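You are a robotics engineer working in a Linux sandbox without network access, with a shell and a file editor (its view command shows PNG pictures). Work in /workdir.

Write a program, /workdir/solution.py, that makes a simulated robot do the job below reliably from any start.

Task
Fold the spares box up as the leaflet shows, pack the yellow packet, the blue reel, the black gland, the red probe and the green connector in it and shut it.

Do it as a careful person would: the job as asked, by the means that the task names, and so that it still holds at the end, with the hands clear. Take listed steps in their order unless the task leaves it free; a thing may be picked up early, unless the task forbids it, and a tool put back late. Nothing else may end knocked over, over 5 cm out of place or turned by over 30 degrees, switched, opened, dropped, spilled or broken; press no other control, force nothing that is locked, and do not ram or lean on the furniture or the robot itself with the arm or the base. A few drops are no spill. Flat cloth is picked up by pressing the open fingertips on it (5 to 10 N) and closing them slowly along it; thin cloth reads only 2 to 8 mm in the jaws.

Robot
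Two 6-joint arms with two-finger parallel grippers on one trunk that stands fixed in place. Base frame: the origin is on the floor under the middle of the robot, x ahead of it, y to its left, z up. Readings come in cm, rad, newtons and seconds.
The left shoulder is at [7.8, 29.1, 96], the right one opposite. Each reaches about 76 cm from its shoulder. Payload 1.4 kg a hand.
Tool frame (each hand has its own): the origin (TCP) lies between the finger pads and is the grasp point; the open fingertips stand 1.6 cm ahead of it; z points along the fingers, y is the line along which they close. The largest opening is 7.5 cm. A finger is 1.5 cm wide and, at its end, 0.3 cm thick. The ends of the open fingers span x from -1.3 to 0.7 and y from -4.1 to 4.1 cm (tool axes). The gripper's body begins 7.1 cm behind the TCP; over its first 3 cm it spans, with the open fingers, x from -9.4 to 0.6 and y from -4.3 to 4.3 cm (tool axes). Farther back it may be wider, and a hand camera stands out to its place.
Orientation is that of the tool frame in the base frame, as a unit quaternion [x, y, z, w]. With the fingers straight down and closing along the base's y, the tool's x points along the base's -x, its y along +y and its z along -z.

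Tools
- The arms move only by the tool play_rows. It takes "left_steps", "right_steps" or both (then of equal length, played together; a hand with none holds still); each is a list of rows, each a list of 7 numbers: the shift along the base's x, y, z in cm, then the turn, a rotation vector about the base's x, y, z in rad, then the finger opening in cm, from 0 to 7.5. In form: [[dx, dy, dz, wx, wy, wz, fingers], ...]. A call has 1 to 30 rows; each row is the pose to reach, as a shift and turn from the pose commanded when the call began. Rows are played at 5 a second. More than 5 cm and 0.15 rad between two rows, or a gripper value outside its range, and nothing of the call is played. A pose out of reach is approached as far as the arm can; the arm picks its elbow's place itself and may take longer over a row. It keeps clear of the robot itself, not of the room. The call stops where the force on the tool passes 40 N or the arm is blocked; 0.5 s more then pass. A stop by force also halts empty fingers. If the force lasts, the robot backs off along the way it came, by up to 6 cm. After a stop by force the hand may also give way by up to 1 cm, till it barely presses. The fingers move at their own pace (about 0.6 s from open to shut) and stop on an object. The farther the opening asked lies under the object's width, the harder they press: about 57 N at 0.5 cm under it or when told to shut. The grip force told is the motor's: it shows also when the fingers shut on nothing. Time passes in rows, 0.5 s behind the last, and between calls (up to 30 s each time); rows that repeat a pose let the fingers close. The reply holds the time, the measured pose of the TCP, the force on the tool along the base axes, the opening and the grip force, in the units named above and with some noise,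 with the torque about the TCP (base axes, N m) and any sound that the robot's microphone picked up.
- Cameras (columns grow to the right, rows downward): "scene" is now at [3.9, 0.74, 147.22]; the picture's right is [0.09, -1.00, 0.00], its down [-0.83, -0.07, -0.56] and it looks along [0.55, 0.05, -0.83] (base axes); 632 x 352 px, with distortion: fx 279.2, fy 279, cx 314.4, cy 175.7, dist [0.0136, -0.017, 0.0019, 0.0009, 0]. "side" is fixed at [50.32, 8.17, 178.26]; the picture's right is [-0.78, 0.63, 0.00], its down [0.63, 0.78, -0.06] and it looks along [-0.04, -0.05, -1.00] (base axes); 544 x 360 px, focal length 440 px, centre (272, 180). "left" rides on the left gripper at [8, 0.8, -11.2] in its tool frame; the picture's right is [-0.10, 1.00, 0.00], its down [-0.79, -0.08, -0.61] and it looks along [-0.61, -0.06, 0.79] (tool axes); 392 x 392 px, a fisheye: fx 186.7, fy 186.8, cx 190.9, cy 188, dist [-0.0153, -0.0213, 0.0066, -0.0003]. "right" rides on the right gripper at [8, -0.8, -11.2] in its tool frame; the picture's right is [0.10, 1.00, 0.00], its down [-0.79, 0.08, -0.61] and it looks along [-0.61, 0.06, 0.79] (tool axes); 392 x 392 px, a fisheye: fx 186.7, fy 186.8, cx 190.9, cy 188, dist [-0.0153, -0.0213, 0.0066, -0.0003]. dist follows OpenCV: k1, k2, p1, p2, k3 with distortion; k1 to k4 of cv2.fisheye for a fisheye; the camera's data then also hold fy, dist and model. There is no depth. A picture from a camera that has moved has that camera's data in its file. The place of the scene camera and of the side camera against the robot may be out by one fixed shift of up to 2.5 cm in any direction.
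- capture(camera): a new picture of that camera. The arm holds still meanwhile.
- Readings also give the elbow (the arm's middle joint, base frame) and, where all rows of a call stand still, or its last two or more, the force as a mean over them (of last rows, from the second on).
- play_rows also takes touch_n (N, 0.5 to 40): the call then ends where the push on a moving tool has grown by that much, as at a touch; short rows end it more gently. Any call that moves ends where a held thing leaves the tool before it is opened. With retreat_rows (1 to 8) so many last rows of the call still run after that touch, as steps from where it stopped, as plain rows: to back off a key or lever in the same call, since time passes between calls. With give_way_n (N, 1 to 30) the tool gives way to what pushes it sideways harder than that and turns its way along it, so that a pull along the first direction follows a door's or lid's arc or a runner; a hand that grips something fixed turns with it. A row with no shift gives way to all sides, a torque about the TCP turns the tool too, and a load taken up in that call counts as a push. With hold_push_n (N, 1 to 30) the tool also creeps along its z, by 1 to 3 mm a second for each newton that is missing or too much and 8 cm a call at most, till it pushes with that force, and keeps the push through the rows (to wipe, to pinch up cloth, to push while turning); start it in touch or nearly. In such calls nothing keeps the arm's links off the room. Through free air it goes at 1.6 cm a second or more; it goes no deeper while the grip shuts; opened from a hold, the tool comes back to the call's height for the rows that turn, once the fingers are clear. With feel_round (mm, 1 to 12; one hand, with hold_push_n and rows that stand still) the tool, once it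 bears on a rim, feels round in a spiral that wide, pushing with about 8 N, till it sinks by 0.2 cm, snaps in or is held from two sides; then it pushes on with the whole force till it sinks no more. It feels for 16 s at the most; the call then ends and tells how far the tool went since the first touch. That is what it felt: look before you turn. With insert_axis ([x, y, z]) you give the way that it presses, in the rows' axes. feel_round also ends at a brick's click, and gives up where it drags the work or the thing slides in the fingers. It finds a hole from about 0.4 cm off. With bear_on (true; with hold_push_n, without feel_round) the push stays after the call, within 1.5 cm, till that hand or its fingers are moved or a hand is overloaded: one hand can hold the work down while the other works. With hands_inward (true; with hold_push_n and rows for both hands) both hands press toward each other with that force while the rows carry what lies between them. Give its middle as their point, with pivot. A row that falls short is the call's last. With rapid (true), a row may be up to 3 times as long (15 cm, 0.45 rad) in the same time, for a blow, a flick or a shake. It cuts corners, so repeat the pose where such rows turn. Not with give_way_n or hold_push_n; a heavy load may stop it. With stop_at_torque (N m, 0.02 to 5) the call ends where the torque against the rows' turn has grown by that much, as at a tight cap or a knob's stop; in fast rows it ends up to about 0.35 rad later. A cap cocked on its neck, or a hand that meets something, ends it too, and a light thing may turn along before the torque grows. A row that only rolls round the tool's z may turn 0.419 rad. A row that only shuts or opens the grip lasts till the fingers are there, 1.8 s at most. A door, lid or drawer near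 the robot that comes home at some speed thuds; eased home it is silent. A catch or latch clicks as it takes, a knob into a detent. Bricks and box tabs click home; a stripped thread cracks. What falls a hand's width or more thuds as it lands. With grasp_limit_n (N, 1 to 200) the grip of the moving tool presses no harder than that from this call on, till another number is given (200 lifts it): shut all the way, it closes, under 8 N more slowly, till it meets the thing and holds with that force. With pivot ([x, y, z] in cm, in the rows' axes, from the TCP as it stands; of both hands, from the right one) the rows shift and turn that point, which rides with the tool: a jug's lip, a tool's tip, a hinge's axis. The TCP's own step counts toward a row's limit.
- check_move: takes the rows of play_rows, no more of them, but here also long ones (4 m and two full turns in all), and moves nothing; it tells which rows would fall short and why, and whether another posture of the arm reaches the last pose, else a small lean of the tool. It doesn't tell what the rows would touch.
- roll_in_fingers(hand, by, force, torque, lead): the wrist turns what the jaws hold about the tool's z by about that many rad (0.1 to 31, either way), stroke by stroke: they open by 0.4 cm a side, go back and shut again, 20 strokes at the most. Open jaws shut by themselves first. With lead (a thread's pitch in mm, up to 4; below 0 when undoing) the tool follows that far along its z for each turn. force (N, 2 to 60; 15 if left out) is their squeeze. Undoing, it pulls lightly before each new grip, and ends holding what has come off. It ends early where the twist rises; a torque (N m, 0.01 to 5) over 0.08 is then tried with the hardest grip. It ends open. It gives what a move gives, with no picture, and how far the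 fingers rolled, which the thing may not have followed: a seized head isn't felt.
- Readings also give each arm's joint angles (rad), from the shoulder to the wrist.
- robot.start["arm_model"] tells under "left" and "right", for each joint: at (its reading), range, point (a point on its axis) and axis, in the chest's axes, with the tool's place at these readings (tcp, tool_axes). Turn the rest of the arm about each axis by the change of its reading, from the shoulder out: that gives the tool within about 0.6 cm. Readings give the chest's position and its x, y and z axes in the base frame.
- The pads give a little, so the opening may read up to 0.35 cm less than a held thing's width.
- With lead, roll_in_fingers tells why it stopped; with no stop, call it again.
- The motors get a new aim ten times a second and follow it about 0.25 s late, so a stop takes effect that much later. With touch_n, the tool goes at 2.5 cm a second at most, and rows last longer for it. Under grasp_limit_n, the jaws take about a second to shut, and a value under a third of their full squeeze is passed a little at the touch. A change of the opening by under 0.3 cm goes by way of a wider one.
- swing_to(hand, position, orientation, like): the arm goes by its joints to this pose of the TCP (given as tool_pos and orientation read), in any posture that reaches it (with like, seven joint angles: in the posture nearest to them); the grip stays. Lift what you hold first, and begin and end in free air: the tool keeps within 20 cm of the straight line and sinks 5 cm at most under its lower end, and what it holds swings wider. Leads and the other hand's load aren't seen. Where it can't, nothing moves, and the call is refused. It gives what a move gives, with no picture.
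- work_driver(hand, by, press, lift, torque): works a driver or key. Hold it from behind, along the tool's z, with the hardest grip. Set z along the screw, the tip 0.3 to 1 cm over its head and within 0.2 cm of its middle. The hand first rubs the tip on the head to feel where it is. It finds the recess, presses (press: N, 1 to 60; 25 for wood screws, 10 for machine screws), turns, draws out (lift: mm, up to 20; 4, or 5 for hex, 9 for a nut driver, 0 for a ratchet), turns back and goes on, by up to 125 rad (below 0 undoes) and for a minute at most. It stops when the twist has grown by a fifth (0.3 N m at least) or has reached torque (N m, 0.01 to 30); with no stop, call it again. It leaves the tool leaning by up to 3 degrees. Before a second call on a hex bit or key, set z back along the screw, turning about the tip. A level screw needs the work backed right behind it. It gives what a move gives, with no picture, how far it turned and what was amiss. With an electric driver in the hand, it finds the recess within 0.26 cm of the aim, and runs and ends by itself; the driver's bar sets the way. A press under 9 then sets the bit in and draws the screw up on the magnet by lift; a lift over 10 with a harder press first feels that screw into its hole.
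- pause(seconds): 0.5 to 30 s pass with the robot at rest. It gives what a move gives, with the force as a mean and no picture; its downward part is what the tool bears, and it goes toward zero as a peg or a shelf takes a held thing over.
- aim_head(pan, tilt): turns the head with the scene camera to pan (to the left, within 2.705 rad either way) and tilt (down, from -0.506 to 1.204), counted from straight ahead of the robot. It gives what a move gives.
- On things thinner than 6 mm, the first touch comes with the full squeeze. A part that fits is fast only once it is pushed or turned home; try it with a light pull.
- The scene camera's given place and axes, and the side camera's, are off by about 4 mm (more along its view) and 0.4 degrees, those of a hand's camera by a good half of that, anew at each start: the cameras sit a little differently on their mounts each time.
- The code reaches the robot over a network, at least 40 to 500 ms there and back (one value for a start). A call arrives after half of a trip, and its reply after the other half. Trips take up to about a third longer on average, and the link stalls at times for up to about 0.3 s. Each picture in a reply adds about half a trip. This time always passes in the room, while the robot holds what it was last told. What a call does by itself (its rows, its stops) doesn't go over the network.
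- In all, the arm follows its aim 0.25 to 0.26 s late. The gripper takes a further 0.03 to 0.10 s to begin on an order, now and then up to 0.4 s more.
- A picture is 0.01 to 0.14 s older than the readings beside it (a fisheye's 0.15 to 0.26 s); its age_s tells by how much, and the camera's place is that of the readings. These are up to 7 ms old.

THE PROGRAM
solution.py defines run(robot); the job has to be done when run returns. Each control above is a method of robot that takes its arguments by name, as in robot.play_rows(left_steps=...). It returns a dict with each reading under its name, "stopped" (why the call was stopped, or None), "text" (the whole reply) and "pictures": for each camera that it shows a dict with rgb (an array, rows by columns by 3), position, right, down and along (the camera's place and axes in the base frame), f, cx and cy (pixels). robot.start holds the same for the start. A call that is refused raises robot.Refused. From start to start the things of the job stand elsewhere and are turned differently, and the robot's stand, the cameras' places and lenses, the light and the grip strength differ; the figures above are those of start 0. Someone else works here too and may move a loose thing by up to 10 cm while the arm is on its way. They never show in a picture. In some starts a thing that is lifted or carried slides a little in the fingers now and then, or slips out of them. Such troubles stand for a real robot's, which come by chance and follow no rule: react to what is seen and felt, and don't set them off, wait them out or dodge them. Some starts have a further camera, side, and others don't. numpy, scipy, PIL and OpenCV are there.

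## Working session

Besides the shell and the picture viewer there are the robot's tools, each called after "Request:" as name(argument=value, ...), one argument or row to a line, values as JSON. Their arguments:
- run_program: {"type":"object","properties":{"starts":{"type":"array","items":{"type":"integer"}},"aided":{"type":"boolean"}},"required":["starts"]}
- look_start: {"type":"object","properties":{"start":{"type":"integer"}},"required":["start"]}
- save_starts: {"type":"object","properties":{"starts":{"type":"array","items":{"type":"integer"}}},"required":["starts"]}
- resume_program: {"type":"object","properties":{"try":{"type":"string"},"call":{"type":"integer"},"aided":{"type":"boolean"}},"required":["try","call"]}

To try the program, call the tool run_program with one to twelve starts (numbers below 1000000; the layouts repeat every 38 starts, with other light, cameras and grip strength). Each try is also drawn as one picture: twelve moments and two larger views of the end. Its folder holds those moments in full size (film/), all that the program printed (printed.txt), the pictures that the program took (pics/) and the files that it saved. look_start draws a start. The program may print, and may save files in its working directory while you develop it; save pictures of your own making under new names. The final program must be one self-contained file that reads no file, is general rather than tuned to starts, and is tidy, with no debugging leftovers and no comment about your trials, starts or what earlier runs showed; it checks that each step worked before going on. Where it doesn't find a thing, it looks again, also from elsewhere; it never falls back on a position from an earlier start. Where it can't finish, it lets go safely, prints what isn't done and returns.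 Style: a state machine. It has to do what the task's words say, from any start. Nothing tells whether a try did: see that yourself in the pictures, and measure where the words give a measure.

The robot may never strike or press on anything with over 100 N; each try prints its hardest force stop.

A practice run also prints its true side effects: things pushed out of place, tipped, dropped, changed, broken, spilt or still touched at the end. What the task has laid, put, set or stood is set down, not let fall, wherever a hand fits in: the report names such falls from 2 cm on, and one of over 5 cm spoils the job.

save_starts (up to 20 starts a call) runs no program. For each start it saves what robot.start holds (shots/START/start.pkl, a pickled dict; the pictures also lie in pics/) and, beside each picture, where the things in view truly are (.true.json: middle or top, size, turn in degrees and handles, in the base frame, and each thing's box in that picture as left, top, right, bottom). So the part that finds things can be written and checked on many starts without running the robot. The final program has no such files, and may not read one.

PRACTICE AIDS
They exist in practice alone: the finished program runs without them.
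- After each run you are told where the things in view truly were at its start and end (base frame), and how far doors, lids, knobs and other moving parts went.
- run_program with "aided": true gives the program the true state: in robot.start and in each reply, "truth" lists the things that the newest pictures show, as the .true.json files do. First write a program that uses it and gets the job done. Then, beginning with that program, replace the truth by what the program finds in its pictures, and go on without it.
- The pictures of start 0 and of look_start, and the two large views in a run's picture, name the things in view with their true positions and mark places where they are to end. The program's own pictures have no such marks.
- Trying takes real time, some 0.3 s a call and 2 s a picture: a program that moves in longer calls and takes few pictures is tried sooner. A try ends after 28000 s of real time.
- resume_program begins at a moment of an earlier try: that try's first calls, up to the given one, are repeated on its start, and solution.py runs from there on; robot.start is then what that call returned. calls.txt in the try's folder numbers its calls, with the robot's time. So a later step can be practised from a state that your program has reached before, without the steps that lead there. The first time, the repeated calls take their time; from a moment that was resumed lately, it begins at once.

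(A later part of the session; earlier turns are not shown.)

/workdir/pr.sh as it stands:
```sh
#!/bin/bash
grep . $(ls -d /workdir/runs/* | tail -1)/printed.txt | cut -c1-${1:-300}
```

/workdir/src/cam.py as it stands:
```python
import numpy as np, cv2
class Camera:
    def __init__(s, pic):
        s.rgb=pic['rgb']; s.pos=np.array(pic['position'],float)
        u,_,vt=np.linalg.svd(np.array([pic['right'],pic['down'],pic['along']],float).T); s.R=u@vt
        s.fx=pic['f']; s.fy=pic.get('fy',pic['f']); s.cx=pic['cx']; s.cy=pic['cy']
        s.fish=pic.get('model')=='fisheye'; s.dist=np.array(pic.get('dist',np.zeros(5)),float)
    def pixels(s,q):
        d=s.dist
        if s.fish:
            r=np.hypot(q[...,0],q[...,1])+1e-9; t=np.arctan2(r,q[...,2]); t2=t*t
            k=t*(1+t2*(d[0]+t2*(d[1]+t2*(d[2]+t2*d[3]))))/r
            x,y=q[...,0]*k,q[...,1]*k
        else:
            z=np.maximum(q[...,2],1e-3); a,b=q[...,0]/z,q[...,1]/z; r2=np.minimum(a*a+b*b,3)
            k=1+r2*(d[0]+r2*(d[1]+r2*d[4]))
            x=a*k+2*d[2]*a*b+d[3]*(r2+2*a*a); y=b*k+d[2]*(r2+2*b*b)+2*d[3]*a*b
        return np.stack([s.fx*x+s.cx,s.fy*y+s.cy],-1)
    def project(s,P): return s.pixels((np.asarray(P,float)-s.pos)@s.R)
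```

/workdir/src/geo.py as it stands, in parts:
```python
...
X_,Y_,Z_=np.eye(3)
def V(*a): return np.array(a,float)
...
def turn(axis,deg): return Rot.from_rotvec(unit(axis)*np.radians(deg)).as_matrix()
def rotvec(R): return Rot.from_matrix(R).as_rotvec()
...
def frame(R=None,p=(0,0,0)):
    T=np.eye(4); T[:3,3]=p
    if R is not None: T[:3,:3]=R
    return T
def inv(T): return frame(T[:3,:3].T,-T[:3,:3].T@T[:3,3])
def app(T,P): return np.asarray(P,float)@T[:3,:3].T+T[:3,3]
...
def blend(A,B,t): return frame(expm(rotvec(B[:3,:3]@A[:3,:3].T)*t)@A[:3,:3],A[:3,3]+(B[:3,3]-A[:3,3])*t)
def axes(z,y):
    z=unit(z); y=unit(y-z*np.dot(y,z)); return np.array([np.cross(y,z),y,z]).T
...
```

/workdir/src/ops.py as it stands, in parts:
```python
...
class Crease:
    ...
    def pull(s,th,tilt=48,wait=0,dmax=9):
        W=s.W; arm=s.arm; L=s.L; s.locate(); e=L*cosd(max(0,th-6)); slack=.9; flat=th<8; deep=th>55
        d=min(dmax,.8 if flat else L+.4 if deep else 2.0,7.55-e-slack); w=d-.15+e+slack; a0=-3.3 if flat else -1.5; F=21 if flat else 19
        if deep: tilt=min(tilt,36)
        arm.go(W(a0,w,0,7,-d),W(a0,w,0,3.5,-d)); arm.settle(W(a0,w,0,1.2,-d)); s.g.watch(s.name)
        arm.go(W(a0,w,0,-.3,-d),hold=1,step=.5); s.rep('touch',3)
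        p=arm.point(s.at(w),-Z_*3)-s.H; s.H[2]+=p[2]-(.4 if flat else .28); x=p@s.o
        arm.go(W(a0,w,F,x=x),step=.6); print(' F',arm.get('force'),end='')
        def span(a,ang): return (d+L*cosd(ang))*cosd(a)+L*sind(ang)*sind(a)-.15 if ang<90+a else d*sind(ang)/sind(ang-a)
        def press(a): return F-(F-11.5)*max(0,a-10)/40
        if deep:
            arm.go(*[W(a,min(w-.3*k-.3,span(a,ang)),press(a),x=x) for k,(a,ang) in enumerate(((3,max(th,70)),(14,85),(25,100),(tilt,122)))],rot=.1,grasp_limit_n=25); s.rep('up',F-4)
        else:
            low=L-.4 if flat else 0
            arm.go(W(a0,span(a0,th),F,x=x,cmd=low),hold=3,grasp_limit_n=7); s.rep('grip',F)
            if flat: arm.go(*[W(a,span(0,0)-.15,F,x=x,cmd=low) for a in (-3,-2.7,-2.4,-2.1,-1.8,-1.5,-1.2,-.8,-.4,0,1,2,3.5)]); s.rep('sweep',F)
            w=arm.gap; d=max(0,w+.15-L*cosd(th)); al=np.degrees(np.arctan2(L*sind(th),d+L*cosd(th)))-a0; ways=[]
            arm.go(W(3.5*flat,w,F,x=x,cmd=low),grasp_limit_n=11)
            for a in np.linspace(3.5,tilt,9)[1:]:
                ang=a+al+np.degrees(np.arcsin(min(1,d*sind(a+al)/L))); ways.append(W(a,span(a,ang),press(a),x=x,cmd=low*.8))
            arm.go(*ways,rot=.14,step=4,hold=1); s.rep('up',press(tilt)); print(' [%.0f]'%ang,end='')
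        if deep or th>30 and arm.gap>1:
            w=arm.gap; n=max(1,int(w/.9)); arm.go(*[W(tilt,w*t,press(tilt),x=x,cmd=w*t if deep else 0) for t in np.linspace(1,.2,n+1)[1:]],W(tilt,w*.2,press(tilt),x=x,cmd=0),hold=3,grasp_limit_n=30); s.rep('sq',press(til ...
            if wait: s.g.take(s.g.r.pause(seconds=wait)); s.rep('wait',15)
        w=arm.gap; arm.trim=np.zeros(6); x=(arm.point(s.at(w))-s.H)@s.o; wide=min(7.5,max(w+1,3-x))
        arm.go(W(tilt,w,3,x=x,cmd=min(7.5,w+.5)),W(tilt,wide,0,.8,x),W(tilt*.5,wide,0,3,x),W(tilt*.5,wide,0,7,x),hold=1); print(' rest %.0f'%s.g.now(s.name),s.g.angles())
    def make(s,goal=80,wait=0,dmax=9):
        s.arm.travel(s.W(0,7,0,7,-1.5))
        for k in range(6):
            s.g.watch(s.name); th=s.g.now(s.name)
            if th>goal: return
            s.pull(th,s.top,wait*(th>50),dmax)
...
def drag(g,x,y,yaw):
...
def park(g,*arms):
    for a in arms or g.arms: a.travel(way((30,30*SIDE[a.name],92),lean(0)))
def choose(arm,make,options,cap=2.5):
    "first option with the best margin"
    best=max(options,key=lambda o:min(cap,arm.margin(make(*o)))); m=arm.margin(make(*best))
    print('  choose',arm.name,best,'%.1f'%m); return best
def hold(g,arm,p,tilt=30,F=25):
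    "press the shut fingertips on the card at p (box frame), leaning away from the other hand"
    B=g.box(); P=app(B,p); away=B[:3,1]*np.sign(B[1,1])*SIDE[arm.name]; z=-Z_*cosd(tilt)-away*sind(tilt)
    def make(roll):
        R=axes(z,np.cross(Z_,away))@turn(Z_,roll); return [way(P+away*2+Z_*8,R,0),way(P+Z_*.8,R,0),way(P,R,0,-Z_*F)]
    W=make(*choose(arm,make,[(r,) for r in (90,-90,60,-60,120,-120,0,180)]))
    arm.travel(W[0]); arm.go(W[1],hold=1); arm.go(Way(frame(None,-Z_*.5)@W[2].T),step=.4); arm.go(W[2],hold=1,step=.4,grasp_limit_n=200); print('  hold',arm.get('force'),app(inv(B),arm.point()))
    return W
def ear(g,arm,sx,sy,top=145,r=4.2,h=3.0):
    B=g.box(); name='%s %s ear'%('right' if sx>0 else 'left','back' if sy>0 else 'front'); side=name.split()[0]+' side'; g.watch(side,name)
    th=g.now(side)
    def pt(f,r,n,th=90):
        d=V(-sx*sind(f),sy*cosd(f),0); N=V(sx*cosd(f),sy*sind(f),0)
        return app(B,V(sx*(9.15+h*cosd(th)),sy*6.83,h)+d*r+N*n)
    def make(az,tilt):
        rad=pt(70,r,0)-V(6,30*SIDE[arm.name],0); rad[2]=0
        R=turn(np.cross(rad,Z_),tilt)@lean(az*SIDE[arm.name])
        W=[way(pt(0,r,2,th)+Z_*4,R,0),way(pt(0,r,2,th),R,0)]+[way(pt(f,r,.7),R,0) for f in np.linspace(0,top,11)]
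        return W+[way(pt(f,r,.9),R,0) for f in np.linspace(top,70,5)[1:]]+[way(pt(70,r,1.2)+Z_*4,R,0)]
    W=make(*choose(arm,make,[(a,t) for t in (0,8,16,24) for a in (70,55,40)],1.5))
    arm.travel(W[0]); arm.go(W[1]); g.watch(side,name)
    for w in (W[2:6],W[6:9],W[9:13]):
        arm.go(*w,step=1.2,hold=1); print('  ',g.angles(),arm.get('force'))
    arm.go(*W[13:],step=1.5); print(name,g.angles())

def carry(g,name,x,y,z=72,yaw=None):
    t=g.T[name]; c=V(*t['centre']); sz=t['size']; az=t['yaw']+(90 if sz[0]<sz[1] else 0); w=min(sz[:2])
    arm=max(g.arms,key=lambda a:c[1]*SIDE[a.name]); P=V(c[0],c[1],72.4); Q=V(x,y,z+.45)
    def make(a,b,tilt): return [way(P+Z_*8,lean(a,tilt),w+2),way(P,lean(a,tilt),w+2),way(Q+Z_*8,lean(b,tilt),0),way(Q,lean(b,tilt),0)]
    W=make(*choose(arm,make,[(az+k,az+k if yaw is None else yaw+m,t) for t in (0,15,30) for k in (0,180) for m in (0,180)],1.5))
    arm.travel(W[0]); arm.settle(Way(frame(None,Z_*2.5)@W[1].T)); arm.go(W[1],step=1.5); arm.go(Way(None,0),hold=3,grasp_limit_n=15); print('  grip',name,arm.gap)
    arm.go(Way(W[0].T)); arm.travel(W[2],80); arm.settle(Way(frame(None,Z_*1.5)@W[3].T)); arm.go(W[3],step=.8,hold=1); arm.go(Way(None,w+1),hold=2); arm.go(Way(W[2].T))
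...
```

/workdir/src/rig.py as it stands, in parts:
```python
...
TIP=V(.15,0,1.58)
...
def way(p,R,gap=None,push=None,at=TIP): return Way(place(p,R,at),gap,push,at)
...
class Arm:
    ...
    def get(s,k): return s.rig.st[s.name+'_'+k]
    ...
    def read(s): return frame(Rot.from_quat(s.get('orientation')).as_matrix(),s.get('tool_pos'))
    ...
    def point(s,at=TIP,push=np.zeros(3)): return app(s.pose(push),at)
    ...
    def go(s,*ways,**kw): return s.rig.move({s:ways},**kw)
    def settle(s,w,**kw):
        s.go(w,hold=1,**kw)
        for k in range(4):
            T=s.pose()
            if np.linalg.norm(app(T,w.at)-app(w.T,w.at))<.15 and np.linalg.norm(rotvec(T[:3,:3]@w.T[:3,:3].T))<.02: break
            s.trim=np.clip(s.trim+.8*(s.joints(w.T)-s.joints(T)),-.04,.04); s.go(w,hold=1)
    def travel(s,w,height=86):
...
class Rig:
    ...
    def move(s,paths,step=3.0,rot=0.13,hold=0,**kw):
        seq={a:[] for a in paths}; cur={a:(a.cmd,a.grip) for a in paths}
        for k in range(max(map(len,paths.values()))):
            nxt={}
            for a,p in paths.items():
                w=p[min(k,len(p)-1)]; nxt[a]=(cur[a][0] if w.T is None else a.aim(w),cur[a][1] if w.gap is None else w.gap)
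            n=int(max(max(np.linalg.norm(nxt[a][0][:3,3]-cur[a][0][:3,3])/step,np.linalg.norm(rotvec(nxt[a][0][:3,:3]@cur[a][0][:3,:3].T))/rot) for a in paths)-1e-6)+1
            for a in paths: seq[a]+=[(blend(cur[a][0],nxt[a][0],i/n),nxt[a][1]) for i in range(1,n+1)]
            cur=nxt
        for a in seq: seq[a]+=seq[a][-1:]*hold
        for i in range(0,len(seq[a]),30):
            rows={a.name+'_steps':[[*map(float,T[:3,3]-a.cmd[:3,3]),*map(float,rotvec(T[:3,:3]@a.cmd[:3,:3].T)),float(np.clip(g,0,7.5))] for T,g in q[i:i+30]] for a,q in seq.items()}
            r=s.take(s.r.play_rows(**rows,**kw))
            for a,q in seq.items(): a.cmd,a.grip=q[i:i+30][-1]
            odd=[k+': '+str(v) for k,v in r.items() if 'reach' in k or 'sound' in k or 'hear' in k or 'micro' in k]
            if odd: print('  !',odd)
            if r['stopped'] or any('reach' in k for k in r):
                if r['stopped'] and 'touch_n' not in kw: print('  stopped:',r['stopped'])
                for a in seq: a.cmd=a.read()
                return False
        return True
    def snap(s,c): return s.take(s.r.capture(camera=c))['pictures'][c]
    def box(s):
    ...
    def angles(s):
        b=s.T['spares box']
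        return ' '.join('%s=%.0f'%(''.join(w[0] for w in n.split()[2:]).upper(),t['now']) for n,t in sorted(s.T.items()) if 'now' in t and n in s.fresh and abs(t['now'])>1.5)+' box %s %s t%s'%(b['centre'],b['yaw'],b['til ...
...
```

Request:
run_program(
  starts=[33],
  aided=true,
)

```text
start 33: the program ran to its end; ended at 602 s after 341 calls; force stops 1, the hardest at 45 N; side effects: none; picture: runs/041_start33/film.png
truly, at the start (base frame, cm): spares box middle [39.9, 2.1, 72.1], turned -176.0 degrees; yellow packet middle [37.2, 27.1, 73.0], turned 24.0 degrees; spares box inside top [39.9, 1.9, 72.3], turned -176.0 degrees; blue reel middle [60.2, 26.9, 72.9], turned -42.0 degrees; black gland middle [33.8, 36.4, 73.1], turned 178.0 degrees; red probe middle [52.7, -43.5, 73.0], turned 3.0 degrees; green connector middle [60.2, -18.3, 73.0], turned -63.0 degrees; surge arrester socket middle [37.0, -58.5, 74.3], turned -83.0 degrees; black plug-in fuse middle [35.0, -66.0, 73.1], turned -86.0 degrees; black fuse holder middle [50.0, -60.5, 75.1], turned -94.0 degrees; red fuse holder middle [50.0, -66.5, 75.1], turned -85.0 degrees; red plug-in fuse middle [35.0, -72.0, 73.1], turned -98.0 degrees; spares box right front ear middle [27.5, 11.0, 72.1], turned to -0.0 degrees (shut 90.0, open 0.0); spares box inner wall middle [38.8, 17.5, 72.1], turned to -0.0 degrees (shut 90.0, open 0.0); spares box wall top middle [39.0, 14.7, 72.1], turned to -0.0 degrees (shut 90.0, open 0.0); spares box front wall middle [39.2, 11.8, 72.1], turned to -0.0 degrees (shut 90.0, open 0.0)
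truly, at the end (base frame, cm): spares box middle [31.9, 4.6, 72.2], turned 177.0 degrees; yellow packet middle [50.0, 36.1, 73.0], turned 24.0 degrees; spares box inside top [31.9, 4.5, 72.3], turned 177.0 degrees; blue reel middle [60.2, 26.9, 72.9], turned -42.0 degrees; black gland middle [33.8, 36.4, 73.1], turned 178.0 degrees; red probe middle [52.7, -43.5, 73.0], turned 3.0 degrees; green connector middle [55.3, -33.9, 73.0], turned -63.0 degrees; spares box lid flap middle [30.6, -20.4, 74.2], turned to 102.7 degrees (shut 90.0, open 0.0); spares box inner wall middle [32.7, 20.0, 72.8], turned to 15.4 degrees (shut 90.0, open 0.0); spares box wall top middle [32.5, 17.2, 72.2], turned to 0.2 degrees (shut 90.0, open 0.0); spares box right front ear middle [22.7, 14.9, 74.7], turned to -1.0 degrees (shut 90.0, open 0.0); spares box left lid wing middle [40.1, -15.1, 74.0], turned to 72.9 degrees (shut 90.0, open 0.0); spares box front wall middle [32.4, 14.3, 72.2], turned to -0.0 degrees (shut 90.0, open 0.0); spares box lid middle [30.9, -14.3, 72.1], turned to 0.0 degrees (shut 90.0, open 0.0); spares box left front ear middle [42.3, 13.9, 74.6], turned to -0.9 degrees (shut 90.0, open 0.0); spares box right lid wing middle [20.4, -14.1, 72.8], turned to 19.5 degrees (shut 90.0, open 0.0)
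truly, parts that move: spares box right front ear turns from 90 (shut) to 0 (open) degrees: -0 at the start, -1.5 to 0.2 on the way, -1 at the end; spares box inner wall turns from 90 (shut) to 0 (open) degrees: -0 at the start, -0 to 41.6 on the way, 15.4 at the end; spares box wall top turns from 90 (shut) to 0 (open) degrees: -0 at the start, -0 to 12 on the way, 0.2 at the end; spares box front wall turns from 90 (shut) to 0 (open) degrees: -0 at the start, -0.2 to 0.3 on the way, -0 at the end; spares box right lid wing turns from 90 (shut) to 0 (open) degrees: 0 at the start, 0 to 19.7 on the way, 19.5 at the end; spares box lid flap turns from 90 (shut) to 0 (open) degrees: 0 at the start, 0 to 170.9 on the way, 102.7 at the end; spares box lid turns from 90 (shut) to 0 (open) degrees: 0 at the start, -0.9 to 0.1 on the way, 0 at the end; spares box right back ear turns from 90 (shut) to 0 (open) degrees: 0 at the start, -1.5 to 0.2 on the way, -1 at the end
```

```bash
/workdir/pr.sh | sed 's/ box.*//'
```

```text
  choose left (24.0, 24.0, 0) 4.7
  grip yellow packet 3.34
  choose right (-63.0, -63.0, 30) -0.9
  ! ["right hand out of reach, approached as far as the arm can: row 15 (row 15: the arm can't take that pose from this posture; short by 1.7 cm and 0.052 rad)"]
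  grip green connector 1.44
  ! ["right hand out of reach, approached as far as the arm can: row 2 (row 2: the arm can't take that pose from this posture; short by 2.8 cm and 0.0 rad)"]
  choose left (0,) 10.9
  choose right (0,) 8.5
drag 
inner wall left (0, 1, 0, np.float64(1.76672834544223))
 touch(-0.62 0.25 a-3 g6.28 f0)>0 F [2.0, -2.2, 21.6] grip(-0.52 0.23 a-2 g6.03 f4)>0 sweep(-0.54 0.21 a3 g5.27 f5)>5 up(-0.52 0.37 a47 g4.97 f8)>42 [56] rest 16 IW=16
left side left (4, 1, 0, np.float64(2.5255517118043826))
 touch(-0.56 0.31 a-3 g6.70 f0)>0 F [-5.7, 0.3, 21.6] grip(-0.20 0.18 a-2 g5.65 f5)>0 sweep(-0.19 0.20 a4 g4.95 f0)>1 up(-0.32 0.46 a47 g3.61 f0)>1 [51] rest 1 IW=16
 touch(-0.52 0.32 a-3 g6.61 f0)>1 F [-4.0, 0.3, 20.7] grip(-0.10 0.23 a-2 g5.54 f7)>1 sweep(-0.18 0.25 a3 g5.53 f6)>7 up(-0.14 0.48 a47 g3.66 f0)>0 [57] rest 0 IW=16
 touch(-0.79 0.31 a-3 g6.64 f0)>0 F [-5.0, 0.9, 21.1] grip(-0.26 0.21 a-2 g5.81 f4)>0 sweep(-0.38 0.22 a4 g5.73 f4)>7 up(-0.12 0.48 a47 g3.82 f0)>20 [59] rest 20 IW=16 LS=20
 touch(-1.61 0.18 a-1 g7.37 f0)>20 F [-0.7, -1.2, 19.9] grip(-1.38 0.19 a-1 g6.33 f10)>21 up(-0.96 0.55 a48 g4.35 f7)>72 [82] rest 36 IW=16 LS=36
 touch(-1.84 0.20 a-1 g7.22 f0)>36 F [-1.5, 2.5, 19.6] grip(-1.59 0.22 a-2 g5.46 f4)>43 up(-0.83 0.91 a46 g0.22 f42)>135 [94] rest 68 IW=16 LS=68
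 touch(-4.21 0.17 a-1 g7.37 f0)>68 F [0.3, -1.3, 20.5] up(-4.06 0.40 a36 g3.66 f0)>122 sq(-2.10 1.65 a40 g0.26 f29)>132 wait(-2.10 1.68 a40 g0.26 f30)>132 rest 75 IW=16 LS=75
right side left (0, -1, -10, np.float64(2.4971049552541125))
 touch(-0.75 0.15 a-3 g6.62 f0)>0 F [-0.3, 1.4, 20.9] grip(-0.69 0.37 a-4 g5.60 f5)>0 sweep(-0.68 0.35 a2 g5.57 f4)>7 up(-0.19 0.38 a47 g3.97 f0)>21 [57] rest 21 IW=16 LS=75 RS=21
 touch(-1.75 0.20 a-1 g7.44 f0)>21 F [-0.1, 1.0, 18.7] grip(-1.62 0.19 a-2 g6.28 f6)>22 up(-0.67 0.41 a49 g4.15 f7)>77 [83] rest 38 IW=16 LS=75 RS=38
 touch(-1.91 0.20 a-1 g7.04 f0)>38 F [0.7, -0.3, 18.8] grip(-1.65 0.21 a-2 g5.29 f3)>44 up(-0.87 0.53 a47 g0.40 f3)>135 [95] rest 68 IW=16 LS=74 RS=68
 touch(-4.21 0.19 a-2 g7.42 f0)>67 F [0.3, 0.4, 19.1] up(-3.99 0.24 a35 g3.56 f0)>120 sq(-1.86 1.43 a40 g0.27 f27)>133 wait(-1.86 1.45 a41 g0.27 f27)>133 rest 76 IW=16 LS=74 RS=76
 touch(-4.93 0.22 a-1 g7.38 f0)>76 F [1.4, -0.8, 18.7] up(-4.79 0.24 a35 g4.11 f0)>122 sq(-2.17 1.75 a42 g0.23 f32)>134 wait(-2.18 1.78 a42 g0.23 f32)>134 rest 79 IW=16 LS=74 RS=79
 touch(-5.24 0.20 a-2 g7.47 f0)>79 F [-0.8, 0.1, 18.7] up(-5.04 0.25 a36 g4.30 f0)>122 sq(-2.50 1.91 a42 g0.26 f32)>134 wait(-2.50 1.93 a42 g0.25 f32)>135 rest 81 IW=16 LS=74 RS=81
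left lid wing right (0, 1, 0, np.float64(2.3116588736584234))
 touch(-0.63 0.23 a-3 g5.79 f0)>0 F [-4.6, -1.6, 21.3] grip(-0.04 0.30 a-2 g4.47 f13)>1 sweep(0.32 0.32 a5 g4.18 f5)>8  stopped: stopped in row 9 (right hand): the arm was blocked (hand on something outside); the commanded pose is now the measured one
 up(1.01 1.58 a51 g3.08 f0)>10 [52] rest 10 IW=16 LLW=10 LS=74
 touch(-1.67 0.37 a-1 g7.05 f0)>10 F [-0.3, 1.4, 17.1] grip(-1.41 0.03 a-2 g5.68 f11)>10 up(-2.01 0.25 a43 g0.00 f41)>21 [76] rest 21 IW=16 LLW=21 LS=74
 touch(-1.70 0.24 a-1 g6.90 f0)>21 F [0.1, 0.5, 17.8] grip(-1.45 0.15 a-1 g5.51 f9)>21  stopped: stopped in row 9 (right hand): the arm was blocked (hand on something outside); the commanded pose is now the measured one
 up(-0.57 1.63 a50 g3.21 f0)>32 [85] rest 32 IW=16 LLW=32 LS=74
 touch(-1.87 0.29 a-1 g6.56 f0)>32 F [-0.1, -0.6, 17.6] grip(-1.47 0.12 a-1 g5.16 f8)>33 up(-2.37 0.24 a45 g1.63 f0)>118 [95]  stopped: stopped in row 5 (right hand): the arm was blocked; the commanded pose is now the measured one
 sq(-1.19 1.44 a50 g0.22 f32)>136 rest 74 IW=16 LLW=74 LS=74
 touch(-4.36 0.19 a-1 g7.07 f0)>74 F [-0.5, 1.6, 17.6] up(-4.25 0.27 a36 g3.85 f0)>119 sq(-4.05 0.45 a37 g0.96 f28)>160 wait(-4.01 0.49 a37 g0.96 f28)>160 rest 92 IW=16 LLW=92 LS=74
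right lid wing right (1, 1, 0, np.float64(1.8400144396876394))
  ! ["right hand out of reach, approached as far as the arm can: row 2 (row 2: the arm would meet the robot's body; short by 1.4 cm and 0.017 rad)"]
 touch(-0.91 0.15 a-4 g5.77 f0)>1  ! ["right hand out of reach, approached as far as the arm can: row 6 (row 6: the arm would meet the robot's body; short by 0.6 cm and 0.035 rad)"]
 F [0.2, 0.7, 19.3]  ! ["right hand out of reach, approached as far as the arm can: row 1 (row 1: the arm would meet the robot's body; short by 1.6 cm and 0.07 rad)"]
 grip(-0.60 0.39 a-4 g4.85 f16)>1  ! ["right hand out of reach, approached as far as the arm can: row 1 (row 1: the arm would meet the robot's body; short by 0.6 cm and 0.035 rad)"]
 sweep(-0.35 0.31 a-3 g4.64 f6)>2  stopped: stopped in row 2 (right hand): the force on the tool passed its limit at 45 N (the readings are from after the stop); the commanded pose is now the measured one
 up(0.19 0.46 a50 g3.01 f0)>0 [57] rest 0 IW=16 LLW=91 RS=80
 touch(-1.14 0.14 a-4 g5.85 f0)>0  ! ["right hand out of reach, approached as far as the arm can: row 7 (row 7: the arm would meet the robot's body; short by 0.8 cm and 0.035 rad)"]
 F [-1.4, 0.1, 18.5]  ! ["right hand out of reach, approached as far as the arm can: row 1 (row 1: the arm would meet the robot's body; short by 1.6 cm and 0.07 rad)"]
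 grip(-0.90 0.36 a-4 g5.09 f8)>1  ! ["right hand out of reach, approached as far as the arm can: row 1 (row 1: the arm would meet the robot's body; short by 0.5 cm and 0.017 rad)"]
 sweep(-0.70 0.32 a-3 g4.96 f6)>2 up(0.98 0.46 a53 g3.06 f0)>20 [61] rest 20 IW=16 LLW=91 RLW=20 RS=79
  stopped: stopped in row 2 (right hand): the arm was blocked (arm near the robot's body); the commanded pose is now the measured one
  ! ["right hand out of reach, approached as far as the arm can: row 3 (row 3: the arm would meet the robot's body; short by 0.8 cm and 0.105 rad)"]
  ! ["right hand out of reach, approached as far as the arm can: row 1 (row 1: the arm would meet the robot's body; short by 0.6 cm and 0.087 rad)"]
  ! ["right hand out of reach, approached as far as the arm can: row 1 (row 1: the arm would meet the robot's body; short by 0.5 cm and 0.105 rad)"]
  ! ["right hand out of reach, approached as far as the arm can: row 1 (row 1: the arm would meet the robot's body; short by 0.5 cm and 0.105 rad)"]
  ! ["right hand out of reach, approached as far as the arm can: row 1 (row 1: the arm would meet the robot's body; short by 0.5 cm and 0.105 rad)"]
  ! ["right hand out of reach, approached as far as the arm can: row 1 (row 1: the arm would meet the robot's body; short by 0.4 cm and 0.052 rad)"]
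 touch(-1.63 2.45 a18 g6.89 f0)>20  ! ["right hand out of reach, approached as far as the arm can: row 1 (row 1: the arm would meet the robot's body; short by 0.5 cm and 0.035 rad)"]
 F [-0.1, -0.2, 0.7]  ! ["right hand out of reach, approached as far as the arm can: row 1 (row 1: the arm would meet the robot's body; short by 1.1 cm and 0.087 rad)"]
 grip(-0.63 0.78 a18 g5.01 f0)>20  ! ["right hand out of reach, approached as far as the arm can: row 2 (row 2: the arm would meet the robot's body; short by 1.4 cm and 0.105 rad)"]
 up(-3.20 -1.77 a36 g0.00 f7)>20 [79] rest 20 IW=15 LLW=91 RLW=20 RS=79
  ! ["right hand out of reach, approached as far as the arm can: row 3 (row 3: the arm would meet the robot's body; short by 0.3 cm and 0.035 rad)"]
  ! ["right hand out of reach, approached as far as the arm can: row 1 (row 1: the arm would meet the robot's body; short by 2.1 cm and 0.052 rad)"]
  ! ["right hand out of reach, approached as far as the arm can: row 1 (row 1: the arm would meet the robot's body; short by 2.7 cm and 0.052 rad)"]
  ! ["right hand out of reach, approached as far as the arm can: row 1 (row 1: the arm would meet the robot's body; short by 2.8 cm and 0.052 rad)"]
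  ! ["right hand out of reach, approached as far as the arm can: row 1 (row 1: the arm would meet the robot's body; short by 2.7 cm and 0.052 rad)"]
  ! ["right hand out of reach, approached as far as the arm can: row 1 (row 1: the arm would meet the robot's body; short by 2.8 cm and 0.052 rad)"]
  ! ["right hand out of reach, approached as far as the arm can: row 1 (row 1: the arm would meet the robot's body; short by 0.5 cm and 0.0 rad)"]
 touch(-2.38 7.47 a7 g6.82 f0)>20  ! ["right hand out of reach, approached as far as the arm can: row 1 (row 1: the arm would meet the robot's body; short by 0.6 cm and 0.0 rad)"]
 F [0.1, 0.0, 0.1]  ! ["right hand out of reach, approached as far as the arm can: row 1 (row 1: the arm would meet the robot's body; short by 2.6 cm and 0.017 rad)"]
 grip(-1.45 0.49 a7 g4.97 f0)>20  ! ["right hand out of reach, approached as far as the arm can: row 1 (row 1: the arm would meet the robot's body; short by 1.3 cm and 0.017 rad)"]
 up(-2.66 -4.17 a39 g0.01 f19)>20 [79] rest 20 IW=15 LLW=91 RLW=20 RS=79
  ! ["right hand out of reach, approached as far as the arm can: row 4 (row 4: the arm would meet the robot's body; short by 2.1 cm and 0.105 rad)"]
  stopped: stopped in row 4 (right hand): the arm was blocked (arm near the robot's body); the commanded pose is now the measured one
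  ! ["right hand out of reach, approached as far as the arm can: row 1 (row 1: the arm would meet the robot's body; short by 0.3 cm and 0.0 rad)"]
  ! ["right hand out of reach, approached as far as the arm can: row 1 (row 1: the arm would meet the robot's body; short by 2.8 cm and 0.052 rad)"]
  ! ["right hand out of reach, approached as far as the arm can: row 1 (row 1: the arm would meet the robot's body; short by 2.9 cm and 0.052 rad)"]
  ! ["right hand out of reach, approached as far as the arm can: row 1 (row 1: the arm would meet the robot's body; short by 3.0 cm and 0.052 rad)"]
  ! ["right hand out of reach, approached as far as the arm can: row 1 (row 1: the arm would meet the robot's body; short by 3.0 cm and 0.052 rad)"]
  ! ["right hand out of reach, approached as far as the arm can: row 1 (row 1: the arm would meet the robot's body; short by 0.4 cm and 0.0 rad)"]
 touch(-2.44 8.10 a8 g6.87 f0)>20  ! ["right hand out of reach, approached as far as the arm can: row 1 (row 1: the arm would meet the robot's body; short by 0.6 cm and 0.0 rad)"]
 F [-0.9, -1.1, 0.9]  ! ["right hand out of reach, approached as far as the arm can: row 1 (row 1: the arm would meet the robot's body; short by 2.6 cm and 0.035 rad)"]
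 grip(-1.83 0.32 a8 g5.86 f0)>20  ! ["right hand out of reach, approached as far as the arm can: row 1 (row 1: the arm would meet the robot's body; short by 1.9 cm and 0.017 rad)"]
  ! ["right hand out of reach, approached as far as the arm can: row 1 (row 1: the arm would meet the robot's body; short by 1.5 cm and 0.035 rad)"]
 up(0.37 -1.20 a9 g3.15 f0)>20 [87] rest 20 IW=15 LLW=91 RLW=20 RS=79
  stopped: stopped in row 2 (right hand): the arm was blocked (arm near the robot's body); the commanded pose is now the measured one
  ! ["right hand out of reach, approached as far as the arm can: row 1 (row 1: the arm would meet the robot's body; short by 0.8 cm and 0.017 rad)"]
  ! ["right hand out of reach, approached as far as the arm can: row 1 (row 1: the arm would meet the robot's body; short by 2.5 cm and 0.07 rad)"]
  ! ["right hand out of reach, approached as far as the arm can: row 1 (row 1: the arm would meet the robot's body; short by 2.5 cm and 0.07 rad)"]
  ! ["right hand out of reach, approached as far as the arm can: row 1 (row 1: the arm would meet the robot's body; short by 2.6 cm and 0.07 rad)"]
  ! ["right hand out of reach, approached as far as the arm can: row 1 (row 1: the arm would meet the robot's body; short by 2.6 cm and 0.07 rad)"]
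  ! ["right hand out of reach, approached as far as the arm can: row 1 (row 1: the arm would meet the robot's body; short by 0.4 cm and 0.017 rad)"]
 touch(-1.18 11.59 a19 g6.87 f0)>20  ! ["right hand out of reach, approached as far as the arm can: row 1 (row 1: the arm would meet the robot's body; short by 0.6 cm and 0.017 rad)"]
 F [0.9, 0.4, -0.1]  ! ["right hand out of reach, approached as far as the arm can: row 1 (row 1: the arm would meet the robot's body; short by 2.9 cm and 0.122 rad)"]
 grip(-0.26 0.70 a19 g5.26 f0)>20  ! ["right hand out of reach, approached as far as the arm can: row 1 (row 1: the arm would meet the robot's body; short by 1.7 cm and 0.07 rad)"]
 up(-1.71 -4.11 a39 g0.02 f19)>20 [81] rest 20 IW=15 LLW=91 RLW=20
lid flap right (0, -1, 0, np.float64(6.112920670617626))
 touch(-0.99 0.15 a-3 g6.01 f0)>0 F [1.1, 2.3, 22.7] grip(-0.86 0.31 a-3 g5.27 f5)>0 sweep(-0.88 0.29 a3 g5.22 f4)>8 up(-0.81 0.44 a46 g3.28 f0)>19 [62] rest 19 IW=15 LLW=73 LF=19 RLW=20
 touch(-2.11 0.10 a-1 g7.01 f0)>19 F [1.5, 0.4, 18.8] grip(-1.99 0.24 a-1 g6.00 f9)>19 up(-1.34 0.42 a49 g3.69 f11)>70 [87] rest 37 IW=15 LLW=73 LF=37 RLW=20
 touch(-2.01 0.12 a-2 g6.38 f0)>37 F [0.3, -1.2, 21.2] grip(-1.81 0.23 a-2 g4.72 f5)>46 up(-0.91 0.67 a47 g0.24 f18)>138 [97] rest 70 IW=15 LLW=73 LF=70 RLW=20
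 touch(-4.80 0.13 a-1 g7.34 f0)>70 F [0.0, 0.8, 17.9] up(-4.60 0.35 a36 g3.88 f0)>124 sq(-4.15 0.34 a37 g0.61 f31)>171 wait(-4.12 0.37 a37 g0.55 f32)>171 rest 103 IW=15 LLW=73 LF=103 RLW=20
IW=15 LLW=73 LF=103 RLW=20
```

```bash
cd /workdir
python3 - <<'E'
p='/workdir/src/rig.py'; s=open(p).read()
s=s.replace("if odd: print('  !',odd)","if odd: print(' !',str(odd).split('can: ')[-1][:70],end='')")
s=s.replace("print('  stopped:',r['stopped'])","print(' STOP:',r['stopped'].split('): ')[-1][:40],end='')")
open(p,'w').write(s)
p='/workdir/src/ops.py'; s=open(p).read()
s=s.replace("print(' F',arm.get('force'),end='')","")
s=s.replace("for k in range(6):\n            s.g.watch","for k in range(7):\n            if k and th>55 and done>0: return\n            done=done+1 if k else 0\n            s.g.watch")
s=s.replace("if k and th>55 and done>0: return\n            done=done+1 if k else 0","if k and th>55: return")
s+='''
def shift(g,arm,sx,x,y,yaw,Y=0):
    "move the box by a standing side"
    for k in range(2):
        B=g.box(); G=frame(turn(Z_,yaw),(x,y,72)); E=inv(B)@G
        if np.linalg.norm(E[:3,3])<1.2 and abs(rotvec(E[:3,:3])[2])<.05: return
        def make(sg,tilt):
            R=axes(-Z_,sg*X_)@turn(Y_,tilt); W=lambda T,z,gap,dx=0:way(app(T,(sx*(9.15+dx),Y,z)),T[:3,:3]@R,gap)
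            return [W(B,8,5,.7),W(B,2.6,5,.7),W(B,2.6,0,.2)]+[W(blend(B,G,t),2.7,0) for t in (.33,.66,1)]+[W(G,2.6,4,.5),W(G,8,4,.5)]
        W=make(*choose(arm,make,[(sg,t) for t in (0,10,-10,20,-20) for sg in (1,-1)],1.5))
        arm.travel(W[0]); arm.settle(W[1]); arm.go(W[2],hold=4,grasp_limit_n=30); arm.go(*W[3:5],step=1.5); arm.settle(W[5]); arm.go(W[6],hold=2); arm.go(W[7]); print('shift',g.angles())
'''
s=s.replace("print('  choose',arm.name,best,'%.1f'%m); return best","print(' <%s %.1f>'%(best,m),end=''); return best")
open(p,'w').write(s)
E
cat > solution.py <<'E'
import sys; sys.path.insert(0,'/workdir/src')
from ops import *
def run(robot):
    g=Rig(robot,33); park(g)
    carry(g,'yellow packet',50,36); carry(g,'green connector',55,-34); park(g); g.snap('side'); drag(g,38,7,190); park(g); g.snap('side')
    c=Crease(g,[g.left],'inner wall',(0,-12.93),(0,-1),4.92,(0,),48); c.make(22,0,.6)
    for n,sx in (('left',-1),('right',1)):
        Crease(g,[g.left],n+' side',(9.15*sx,0),(sx,0),5.1,(0,-2,2,-4,4),48).make(80,5)
    shift(g,g.left,1,42,2,170); park(g,g.left)
    for n,sx in (('left',-1),('right',1)):
        g.snap('side'); c=Crease(g,[g.right],n+' lid wing',(8.68*sx,20.5),(sx,0),4.27,(0,-1,1),48); c.make(85,2); shift(g,g.right,1,42,2,170)
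    c=Crease(g,[g.right],'lid flap',(0,25.57),(0,1),4.33,(0,-2,2),48); c.make(85,0)
    shift(g,g.right,1,40,3,180); park(g); g.snap('side')
    W=hold(g,g.right,V(0,4,.28),20)
    ear(g,g.left,-1,-1); ear(g,g.left,1,-1)
    g.right.go(W[1],W[0]); park(g)
    W=hold(g,g.left,V(0,-2,.28),20)
    ear(g,g.right,-1,1); ear(g,g.right,1,1)
    g.left.go(W[1],W[0]); park(g)
    g.snap('side'); print(g.angles()); print('\n'*3000)
E
sed -i "s/arm.go(\*w,step=1.2,hold=1); print('  ',g.angles(),arm.get('force'))/arm.go(*w,step=1.2,hold=1)/" src/ops.py
```

```text
(no output)
```

Request:
run_program(
  starts=[33],
  aided=true,
)

```text
start 33: the program ran to its end; ended at 701 s after 424 calls; force stops 1, the hardest at 40 N; side effects: none; picture: runs/042_start33/film.png
truly, at the start (base frame, cm): spares box middle [39.9, 2.1, 72.1], turned -176.0 degrees; yellow packet middle [37.2, 27.1, 73.0], turned 24.0 degrees; spares box inside top [39.9, 1.9, 72.3], turned -176.0 degrees; blue reel middle [60.2, 26.9, 72.9], turned -42.0 degrees; black gland middle [33.8, 36.4, 73.1], turned 178.0 degrees; red probe middle [52.7, -43.5, 73.0], turned 3.0 degrees; green connector middle [60.2, -18.3, 73.0], turned -63.0 degrees; surge arrester socket middle [37.0, -58.5, 74.3], turned -83.0 degrees; black plug-in fuse middle [35.0, -66.0, 73.1], turned -86.0 degrees; black fuse holder middle [50.0, -60.5, 75.1], turned -94.0 degrees; red fuse holder middle [50.0, -66.5, 75.1], turned -85.0 degrees; red plug-in fuse middle [35.0, -72.0, 73.1], turned -98.0 degrees; spares box right front ear middle [27.5, 11.0, 72.1], turned to -0.0 degrees (shut 90.0, open 0.0); spares box inner wall middle [38.8, 17.5, 72.1], turned to -0.0 degrees (shut 90.0, open 0.0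); spares box wall top middle [39.0, 14.7, 72.1], turned to -0.0 degrees (shut 90.0, open 0.0); spares box front wall middle [39.2, 11.8, 72.1], turned to -0.0 degrees (shut 90.0, open 0.0)
truly, at the end (base frame, cm): spares box middle [40.1, 2.8, 72.1], turned -180.0 degrees; yellow packet middle [50.1, 36.1, 73.0], turned 24.0 degrees; spares box inside top [40.1, 2.6, 72.3], turned -180.0 degrees; blue reel middle [60.2, 26.9, 72.9], turned -42.0 degrees; black gland middle [33.8, 36.4, 73.1], turned 178.0 degrees; red probe middle [52.7, -43.5, 73.0], turned 3.0 degrees; green connector middle [55.4, -34.0, 73.0], turned -63.0 degrees; spares box lid flap middle [40.1, -22.7, 74.3], turned to 92.5 degrees (shut 90.0, open 0.0); spares box right lid wing middle [31.7, -16.4, 74.1], turned to 98.5 degrees (shut 90.0, open 0.0); spares box inner wall middle [40.1, 18.0, 73.3], turned to 24.4 degrees (shut 90.0, open 0.0); spares box right front ear middle [30.1, 12.5, 74.6], turned to 10.4 degrees (shut 90.0, open 0.0); spares box lid middle [40.1, -16.1, 72.2], turned to -0.1 degrees (shut 90.0, open 0.0); spares box wall top middle [40.1, 15.4, 72.2], turned to 1.3 degrees (shut 90.0, open 0.0); spares box front wall middle [40.1, 12.5, 72.2], turned to 0.0 degrees (shut 90.0, open 0.0); spares box right back ear middle [29.6, -6.9, 74.3], turned to -1.5 degrees (shut 90.0, open 0.0); spares box left lid wing middle [49.5, -16.4, 74.0], turned to 70.3 degrees (shut 90.0, open 0.0)
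truly, parts that move: spares box right front ear turns from 90 (shut) to 0 (open) degrees: -0 at the start, -1.3 to 28.5 on the way, 10.4 at the end; spares box inner wall turns from 90 (shut) to 0 (open) degrees: -0 at the start, -0 to 57.5 on the way, 24.4 at the end; spares box wall top turns from 90 (shut) to 0 (open) degrees: -0 at the start, -0.5 to 11.8 on the way, 1.3 at the end; spares box front wall turns from 90 (shut) to 0 (open) degrees: -0 at the start, -0.1 to 0.6 on the way, 0 at the end; spares box right lid wing turns from 90 (shut) to 0 (open) degrees: 0 at the start, 0 to 172 on the way, 98.5 at the end; spares box lid flap turns from 90 (shut) to 0 (open) degrees: 0 at the start, 0 to 171.6 on the way, 92.5 at the end; spares box lid turns from 90 (shut) to 0 (open) degrees: 0 at the start, -0.3 to 0.1 on the way, -0.1 at the end; spares box right back ear turns from 90 (shut) to 0 (open) degrees: 0 at the start, -5.9 to 0.3 on the way, -1.5 at the end
```

```bash
/workdir/pr.sh 400 | sed 's/touch([^)]*)//; s/grip([^)]*)//; s/\(rest -*[0-9]*\).*box/\1/'
```

```text
 <(24.0, 24.0, 0) 4.7>  grip yellow packet 3.37
 <(-63.0, -63.0, 30) -0.9> ! row 15 (row 15: the arm can't take that pose from this posture; short  STOP: the force on the tool passed its limit a  grip green connector 1.47
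 ! row 2 (row 2: the arm can't take that pose from this posture; short by <(0,) 10.9> <(0,) 8.5>drag  box [38.8, 5.6, 72.2] -173.0 t0
inner wall left (0, 1, -10, np.float64(4.361523152531132))
 >0 >0 sweep(-0.59 0.18 a4 g5.38 f4)>4 up(-0.38 0.43 a47 g4.77 f4)>41 [57] rest 15 [38.8, 5.5, 72.2] -173.0 t0
 >15 >15 up(-0.36 0.41 a47 g4.30 f8)>58 [69] rest 25 [38.8, 5.3, 72.2] -173.0 t0
left side left (4, 1, 0, np.float64(2.194668770373653))
 >0 >0 sweep(-0.13 0.25 a4 g5.52 f8)>6 up(0.02 0.44 a48 g4.04 f0)>10 [56] rest 10 [38.8, 5.3, 72.1] -173.0 t0
 >10 >11 up(-0.59 0.52 a48 g4.58 f10)>56 [69] rest 24 [38.1, 5.0, 72.2] -172.0 t0
 >24 >24 up(-0.94 0.55 a48 g4.15 f10)>76 [87] rest 36 [37.3, 4.7, 72.2] -171.0 t0
 >36 >43 up(-1.48 0.53 a46 g1.11 f0)>134 [95] sq(-1.09 0.72 a49 g0.22 f32)>138 rest 73 [37.1, 4.5, 72.1] -170.0 t0
 >73 up(-4.51 0.40 a35 g3.97 f0)>123 sq(-2.48 1.45 a40 g0.20 f33)>130 wait(-2.49 1.48 a40 g0.21 f33)>130 rest 76 [36.2, 4.0, 72.2] -168.0 t0
right side left (2, -1, -10, np.float64(2.3086782296368327))
 >0 >1 sweep(-0.21 0.20 a4 g5.27 f5)>8 up(-0.01 0.38 a48 g4.56 f8)>51 [54] rest 21 [35.9, 4.1, 72.1] -169.0 t0
 >21 >21 up(-1.06 0.55 a48 g4.02 f8)>75 [83] rest 36 [36.8, 4.4, 72.1] -169.0 t0
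 >36 >43 up(-0.96 0.63 a46 g0.27 f22)>136 [94] rest 68 [37.3, 4.6, 72.2] -170.0 t0
 >68 up(-4.06 0.00 a35 g3.59 f0)>120 sq(-2.13 1.36 a40 g0.25 f31)>132 wait(-2.11 1.41 a40 g0.21 f31)>132 rest 76 [37.4, 4.8, 72.1] -170.0 t0
 <(-1, 0) 5.6>shift IW=25 LS=75 RS=76 box [41.9, 1.9, 72.2] 170.0 t0
left lid wing right (0, 1, 0, np.float64(2.311743853036062))
 >0 >0 sweep(-0.40 0.26 a4 g4.71 f6)>8 STOP: the arm was blocked (hand on something o up(0.68 1.53 a50 g3.20 f0)>8 [58] rest 8 [42.0, 1.8, 72.2] 170.0 t0
 >7 >8 sweep(0.70 0.23 a4 g4.09 f5)>14 STOP: the arm was blocked (hand on something o up(0.93 1.58 a50 g3.48 f0)>26 [59] rest 25 [42.0, 1.7, 72.2] 169.0 t0
 >25 >26 up(-1.91 0.46 a47 g3.41 f8)>76 [89] rest 36 [41.1, 2.1, 72.2] 165.0 t0
 >36 >37 up(-1.42 0.75 a45 g0.31 f4)>136 [98] rest 63 [40.9, 2.0, 72.2] 164.0 t0
 >63 ! row 7 (row 7: joint 6 at its end (1 is at the shoulder); short by 0.8  up(-3.78 0.40 a30 g3.61 f0)>117 ! row 2 (row 2: joint 6 at its end (1 is at the shoulder); short by 1.9  sq(-3.92 0.10 a32 g2.83 f0)>130 wait(-3.89 0.12 a32 g2.83 f0)>130 ! row 1 (row 1: joint 6 at its end (1 is at the shoulder); short by 1.4  rest 121 [40.9, 1.9, 72.2] 164
 <(1, 0) 5.4> ! row 5 (row 5: joint 3, 6 at its end (1 is at the shoulder); short by 2 ! row 9 (row 9: the arm would meet the robot's body; short by 0.8 cm and ! row 1 (row 1: the arm would meet the robot's body; short by 1.1 cm and ! row 1 (row 1: the arm would meet the robot's body; short by 1.2 cm and ! row 1 (row 1: the arm would meet the robot's body; short by 1.2 cm and ! row 1 (row 1: the a
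 <(1, 0) 5.6>shift IW=24 LS=75 RS=76 box [41.9, 2.1, 72.1] 171.0 t0
right lid wing right (0, 1, -10, np.float64(2.318745857528647))
 >1 >1 sweep(-0.70 0.27 a4 g5.02 f5)>9 up(-0.01 0.42 a48 g3.27 f0)>22 [61] rest 22 [41.8, 2.1, 72.2] 171.0 t0
 >22 >24 up(-0.29 1.15 a51 g2.67 f6)>92 [87] rest 46 [41.9, 1.9, 72.2] 171.0 t0
 >46 >69 up(-0.97 0.78 a48 g0.24 f28)>139 [98] rest 71 [41.8, 2.0, 72.2] 171.0 t0
 >71 up(-4.57 0.29 a36 g3.90 f0)>125 sq(-3.99 0.31 a37 g0.47 f32)>172 wait(-3.97 0.33 a37 g0.47 f32)>172 rest 99 [41.9, 2.1, 72.2] 171.0 t0
lid flap right (0, -1, 0, np.float64(2.8776364581605107))
 >1 >1 sweep(-0.30 0.32 a3 g3.89 f0)>2 up(-0.44 0.42 a47 g3.08 f0)>2 [52] rest 1 [41.9, 1.8, 72.2] 171.0 t0
 >1 >1 sweep(-0.70 0.29 a3 g4.90 f6)>9 up(-0.20 0.42 a48 g3.34 f0)>22 [60] rest 22 [42.0, 1.8, 72.2] 171.0 t0
 >22 >23 up(-0.39 0.53 a50 g3.41 f5)>81 [89] rest 42 [42.0, 2.1, 72.2] 171.0 t0
 >42 >52 up(-0.87 0.61 a47 g0.23 f49)>138 [100] rest 71 [42.2, 2.5, 72.2] 172.0 t0
 >71 up(-4.59 0.33 a36 g3.95 f0)>122 sq(-4.14 0.35 a36 g0.54 f31)>172 rest 93 [42.2, 2.9, 72.2] 171.0 t0
 <(1, 0) 5.1>shift IW=24 LS=74 RLW=99 RS=76 box [40.1, 2.9, 72.2] -180.0 t0
 <(-90,) 10.2>  hold [-0.4, -0.5, 24.7] [ 0.15  4.52 -0.34]
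 <(70, 0) 4.7>left front ear IW=24 LFE=71 LS=76 RS=76 box [40.1, 2.9, 72.1] -180.0 t0
 <(70, 0) 3.7>right front ear IW=24 LS=76 RFE=10 RS=76 box [40.1, 2.8, 72.1] -180.0 t0
 <(90,) 12.4>  hold [-1.5, 0.1, 26.3] [-0.03 -2.19 -0.36]
 <(70, 0) 2.3> ! row 3 (row 3: the arm would meet the other arm; short by 0.7 cm and 0. ! row 1 (row 1: the arm would meet the other arm; short by 0.8 cm and 0.left back ear IW=24 LBE=117 LFE=70 LS=88 RFE=10 RS=76 box [40.1, 2.8, 72.1] -180.0 t0
 <(70, 0) 2.0> ! row 1 (row 1: the arm would meet the other arm; short by 3.7 cm and 0.right back ear LFE=70 LS=77 RFE=10 RLW=98 RS=59 box [40.1, 2.8, 72.1] -180.0 t0
IW=24 LLW=70 LF=92 RFE=10 RLW=98 box [40.1, 2.8, 72.1] -180.0 t0
```

```bash
cd /workdir && cat > solution.py <<'E'
import sys; sys.path.insert(0,'/workdir/src')
from ops import *
def run(robot):
    g=Rig(robot,33); g.snap('side'); print(g.angles())
    W=hold(g,g.right,V(0,4,.28),30)
    ear(g,g.left,1,-1,log=1)
    g.right.go(W[1],W[0]); park(g)
    W=hold(g,g.left,V(0,-3,.28),30)
    ear(g,g.right,1,1,log=1)
    g.left.go(W[1],W[0]); park(g)
    g.snap('scene'); g.snap('side'); print(g.angles()); print('\n'*3000)
E
python3 - <<'E'
p='/workdir/src/ops.py'; s=open(p).read()
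s=s.replace("def ear(g,arm,sx,sy,top=145,r=4.2,h=3.0):","def ear(g,arm,sx,sy,top=145,r=4.2,h=3.0,log=0):")
s=s.replace("arm.go(*w,step=1.2,hold=1)\n    arm.go(*W[13:]","arm.go(*w,step=1.2,hold=1)\n        if log: print(g.angles(),app(inv(B),arm.point()),app(inv(B),app(w[-1].T,TIP))); g.snap('scene')\n    arm.go(*W[13:]")
open(p,'w').write(s)
E
```

```text
(no output)
```

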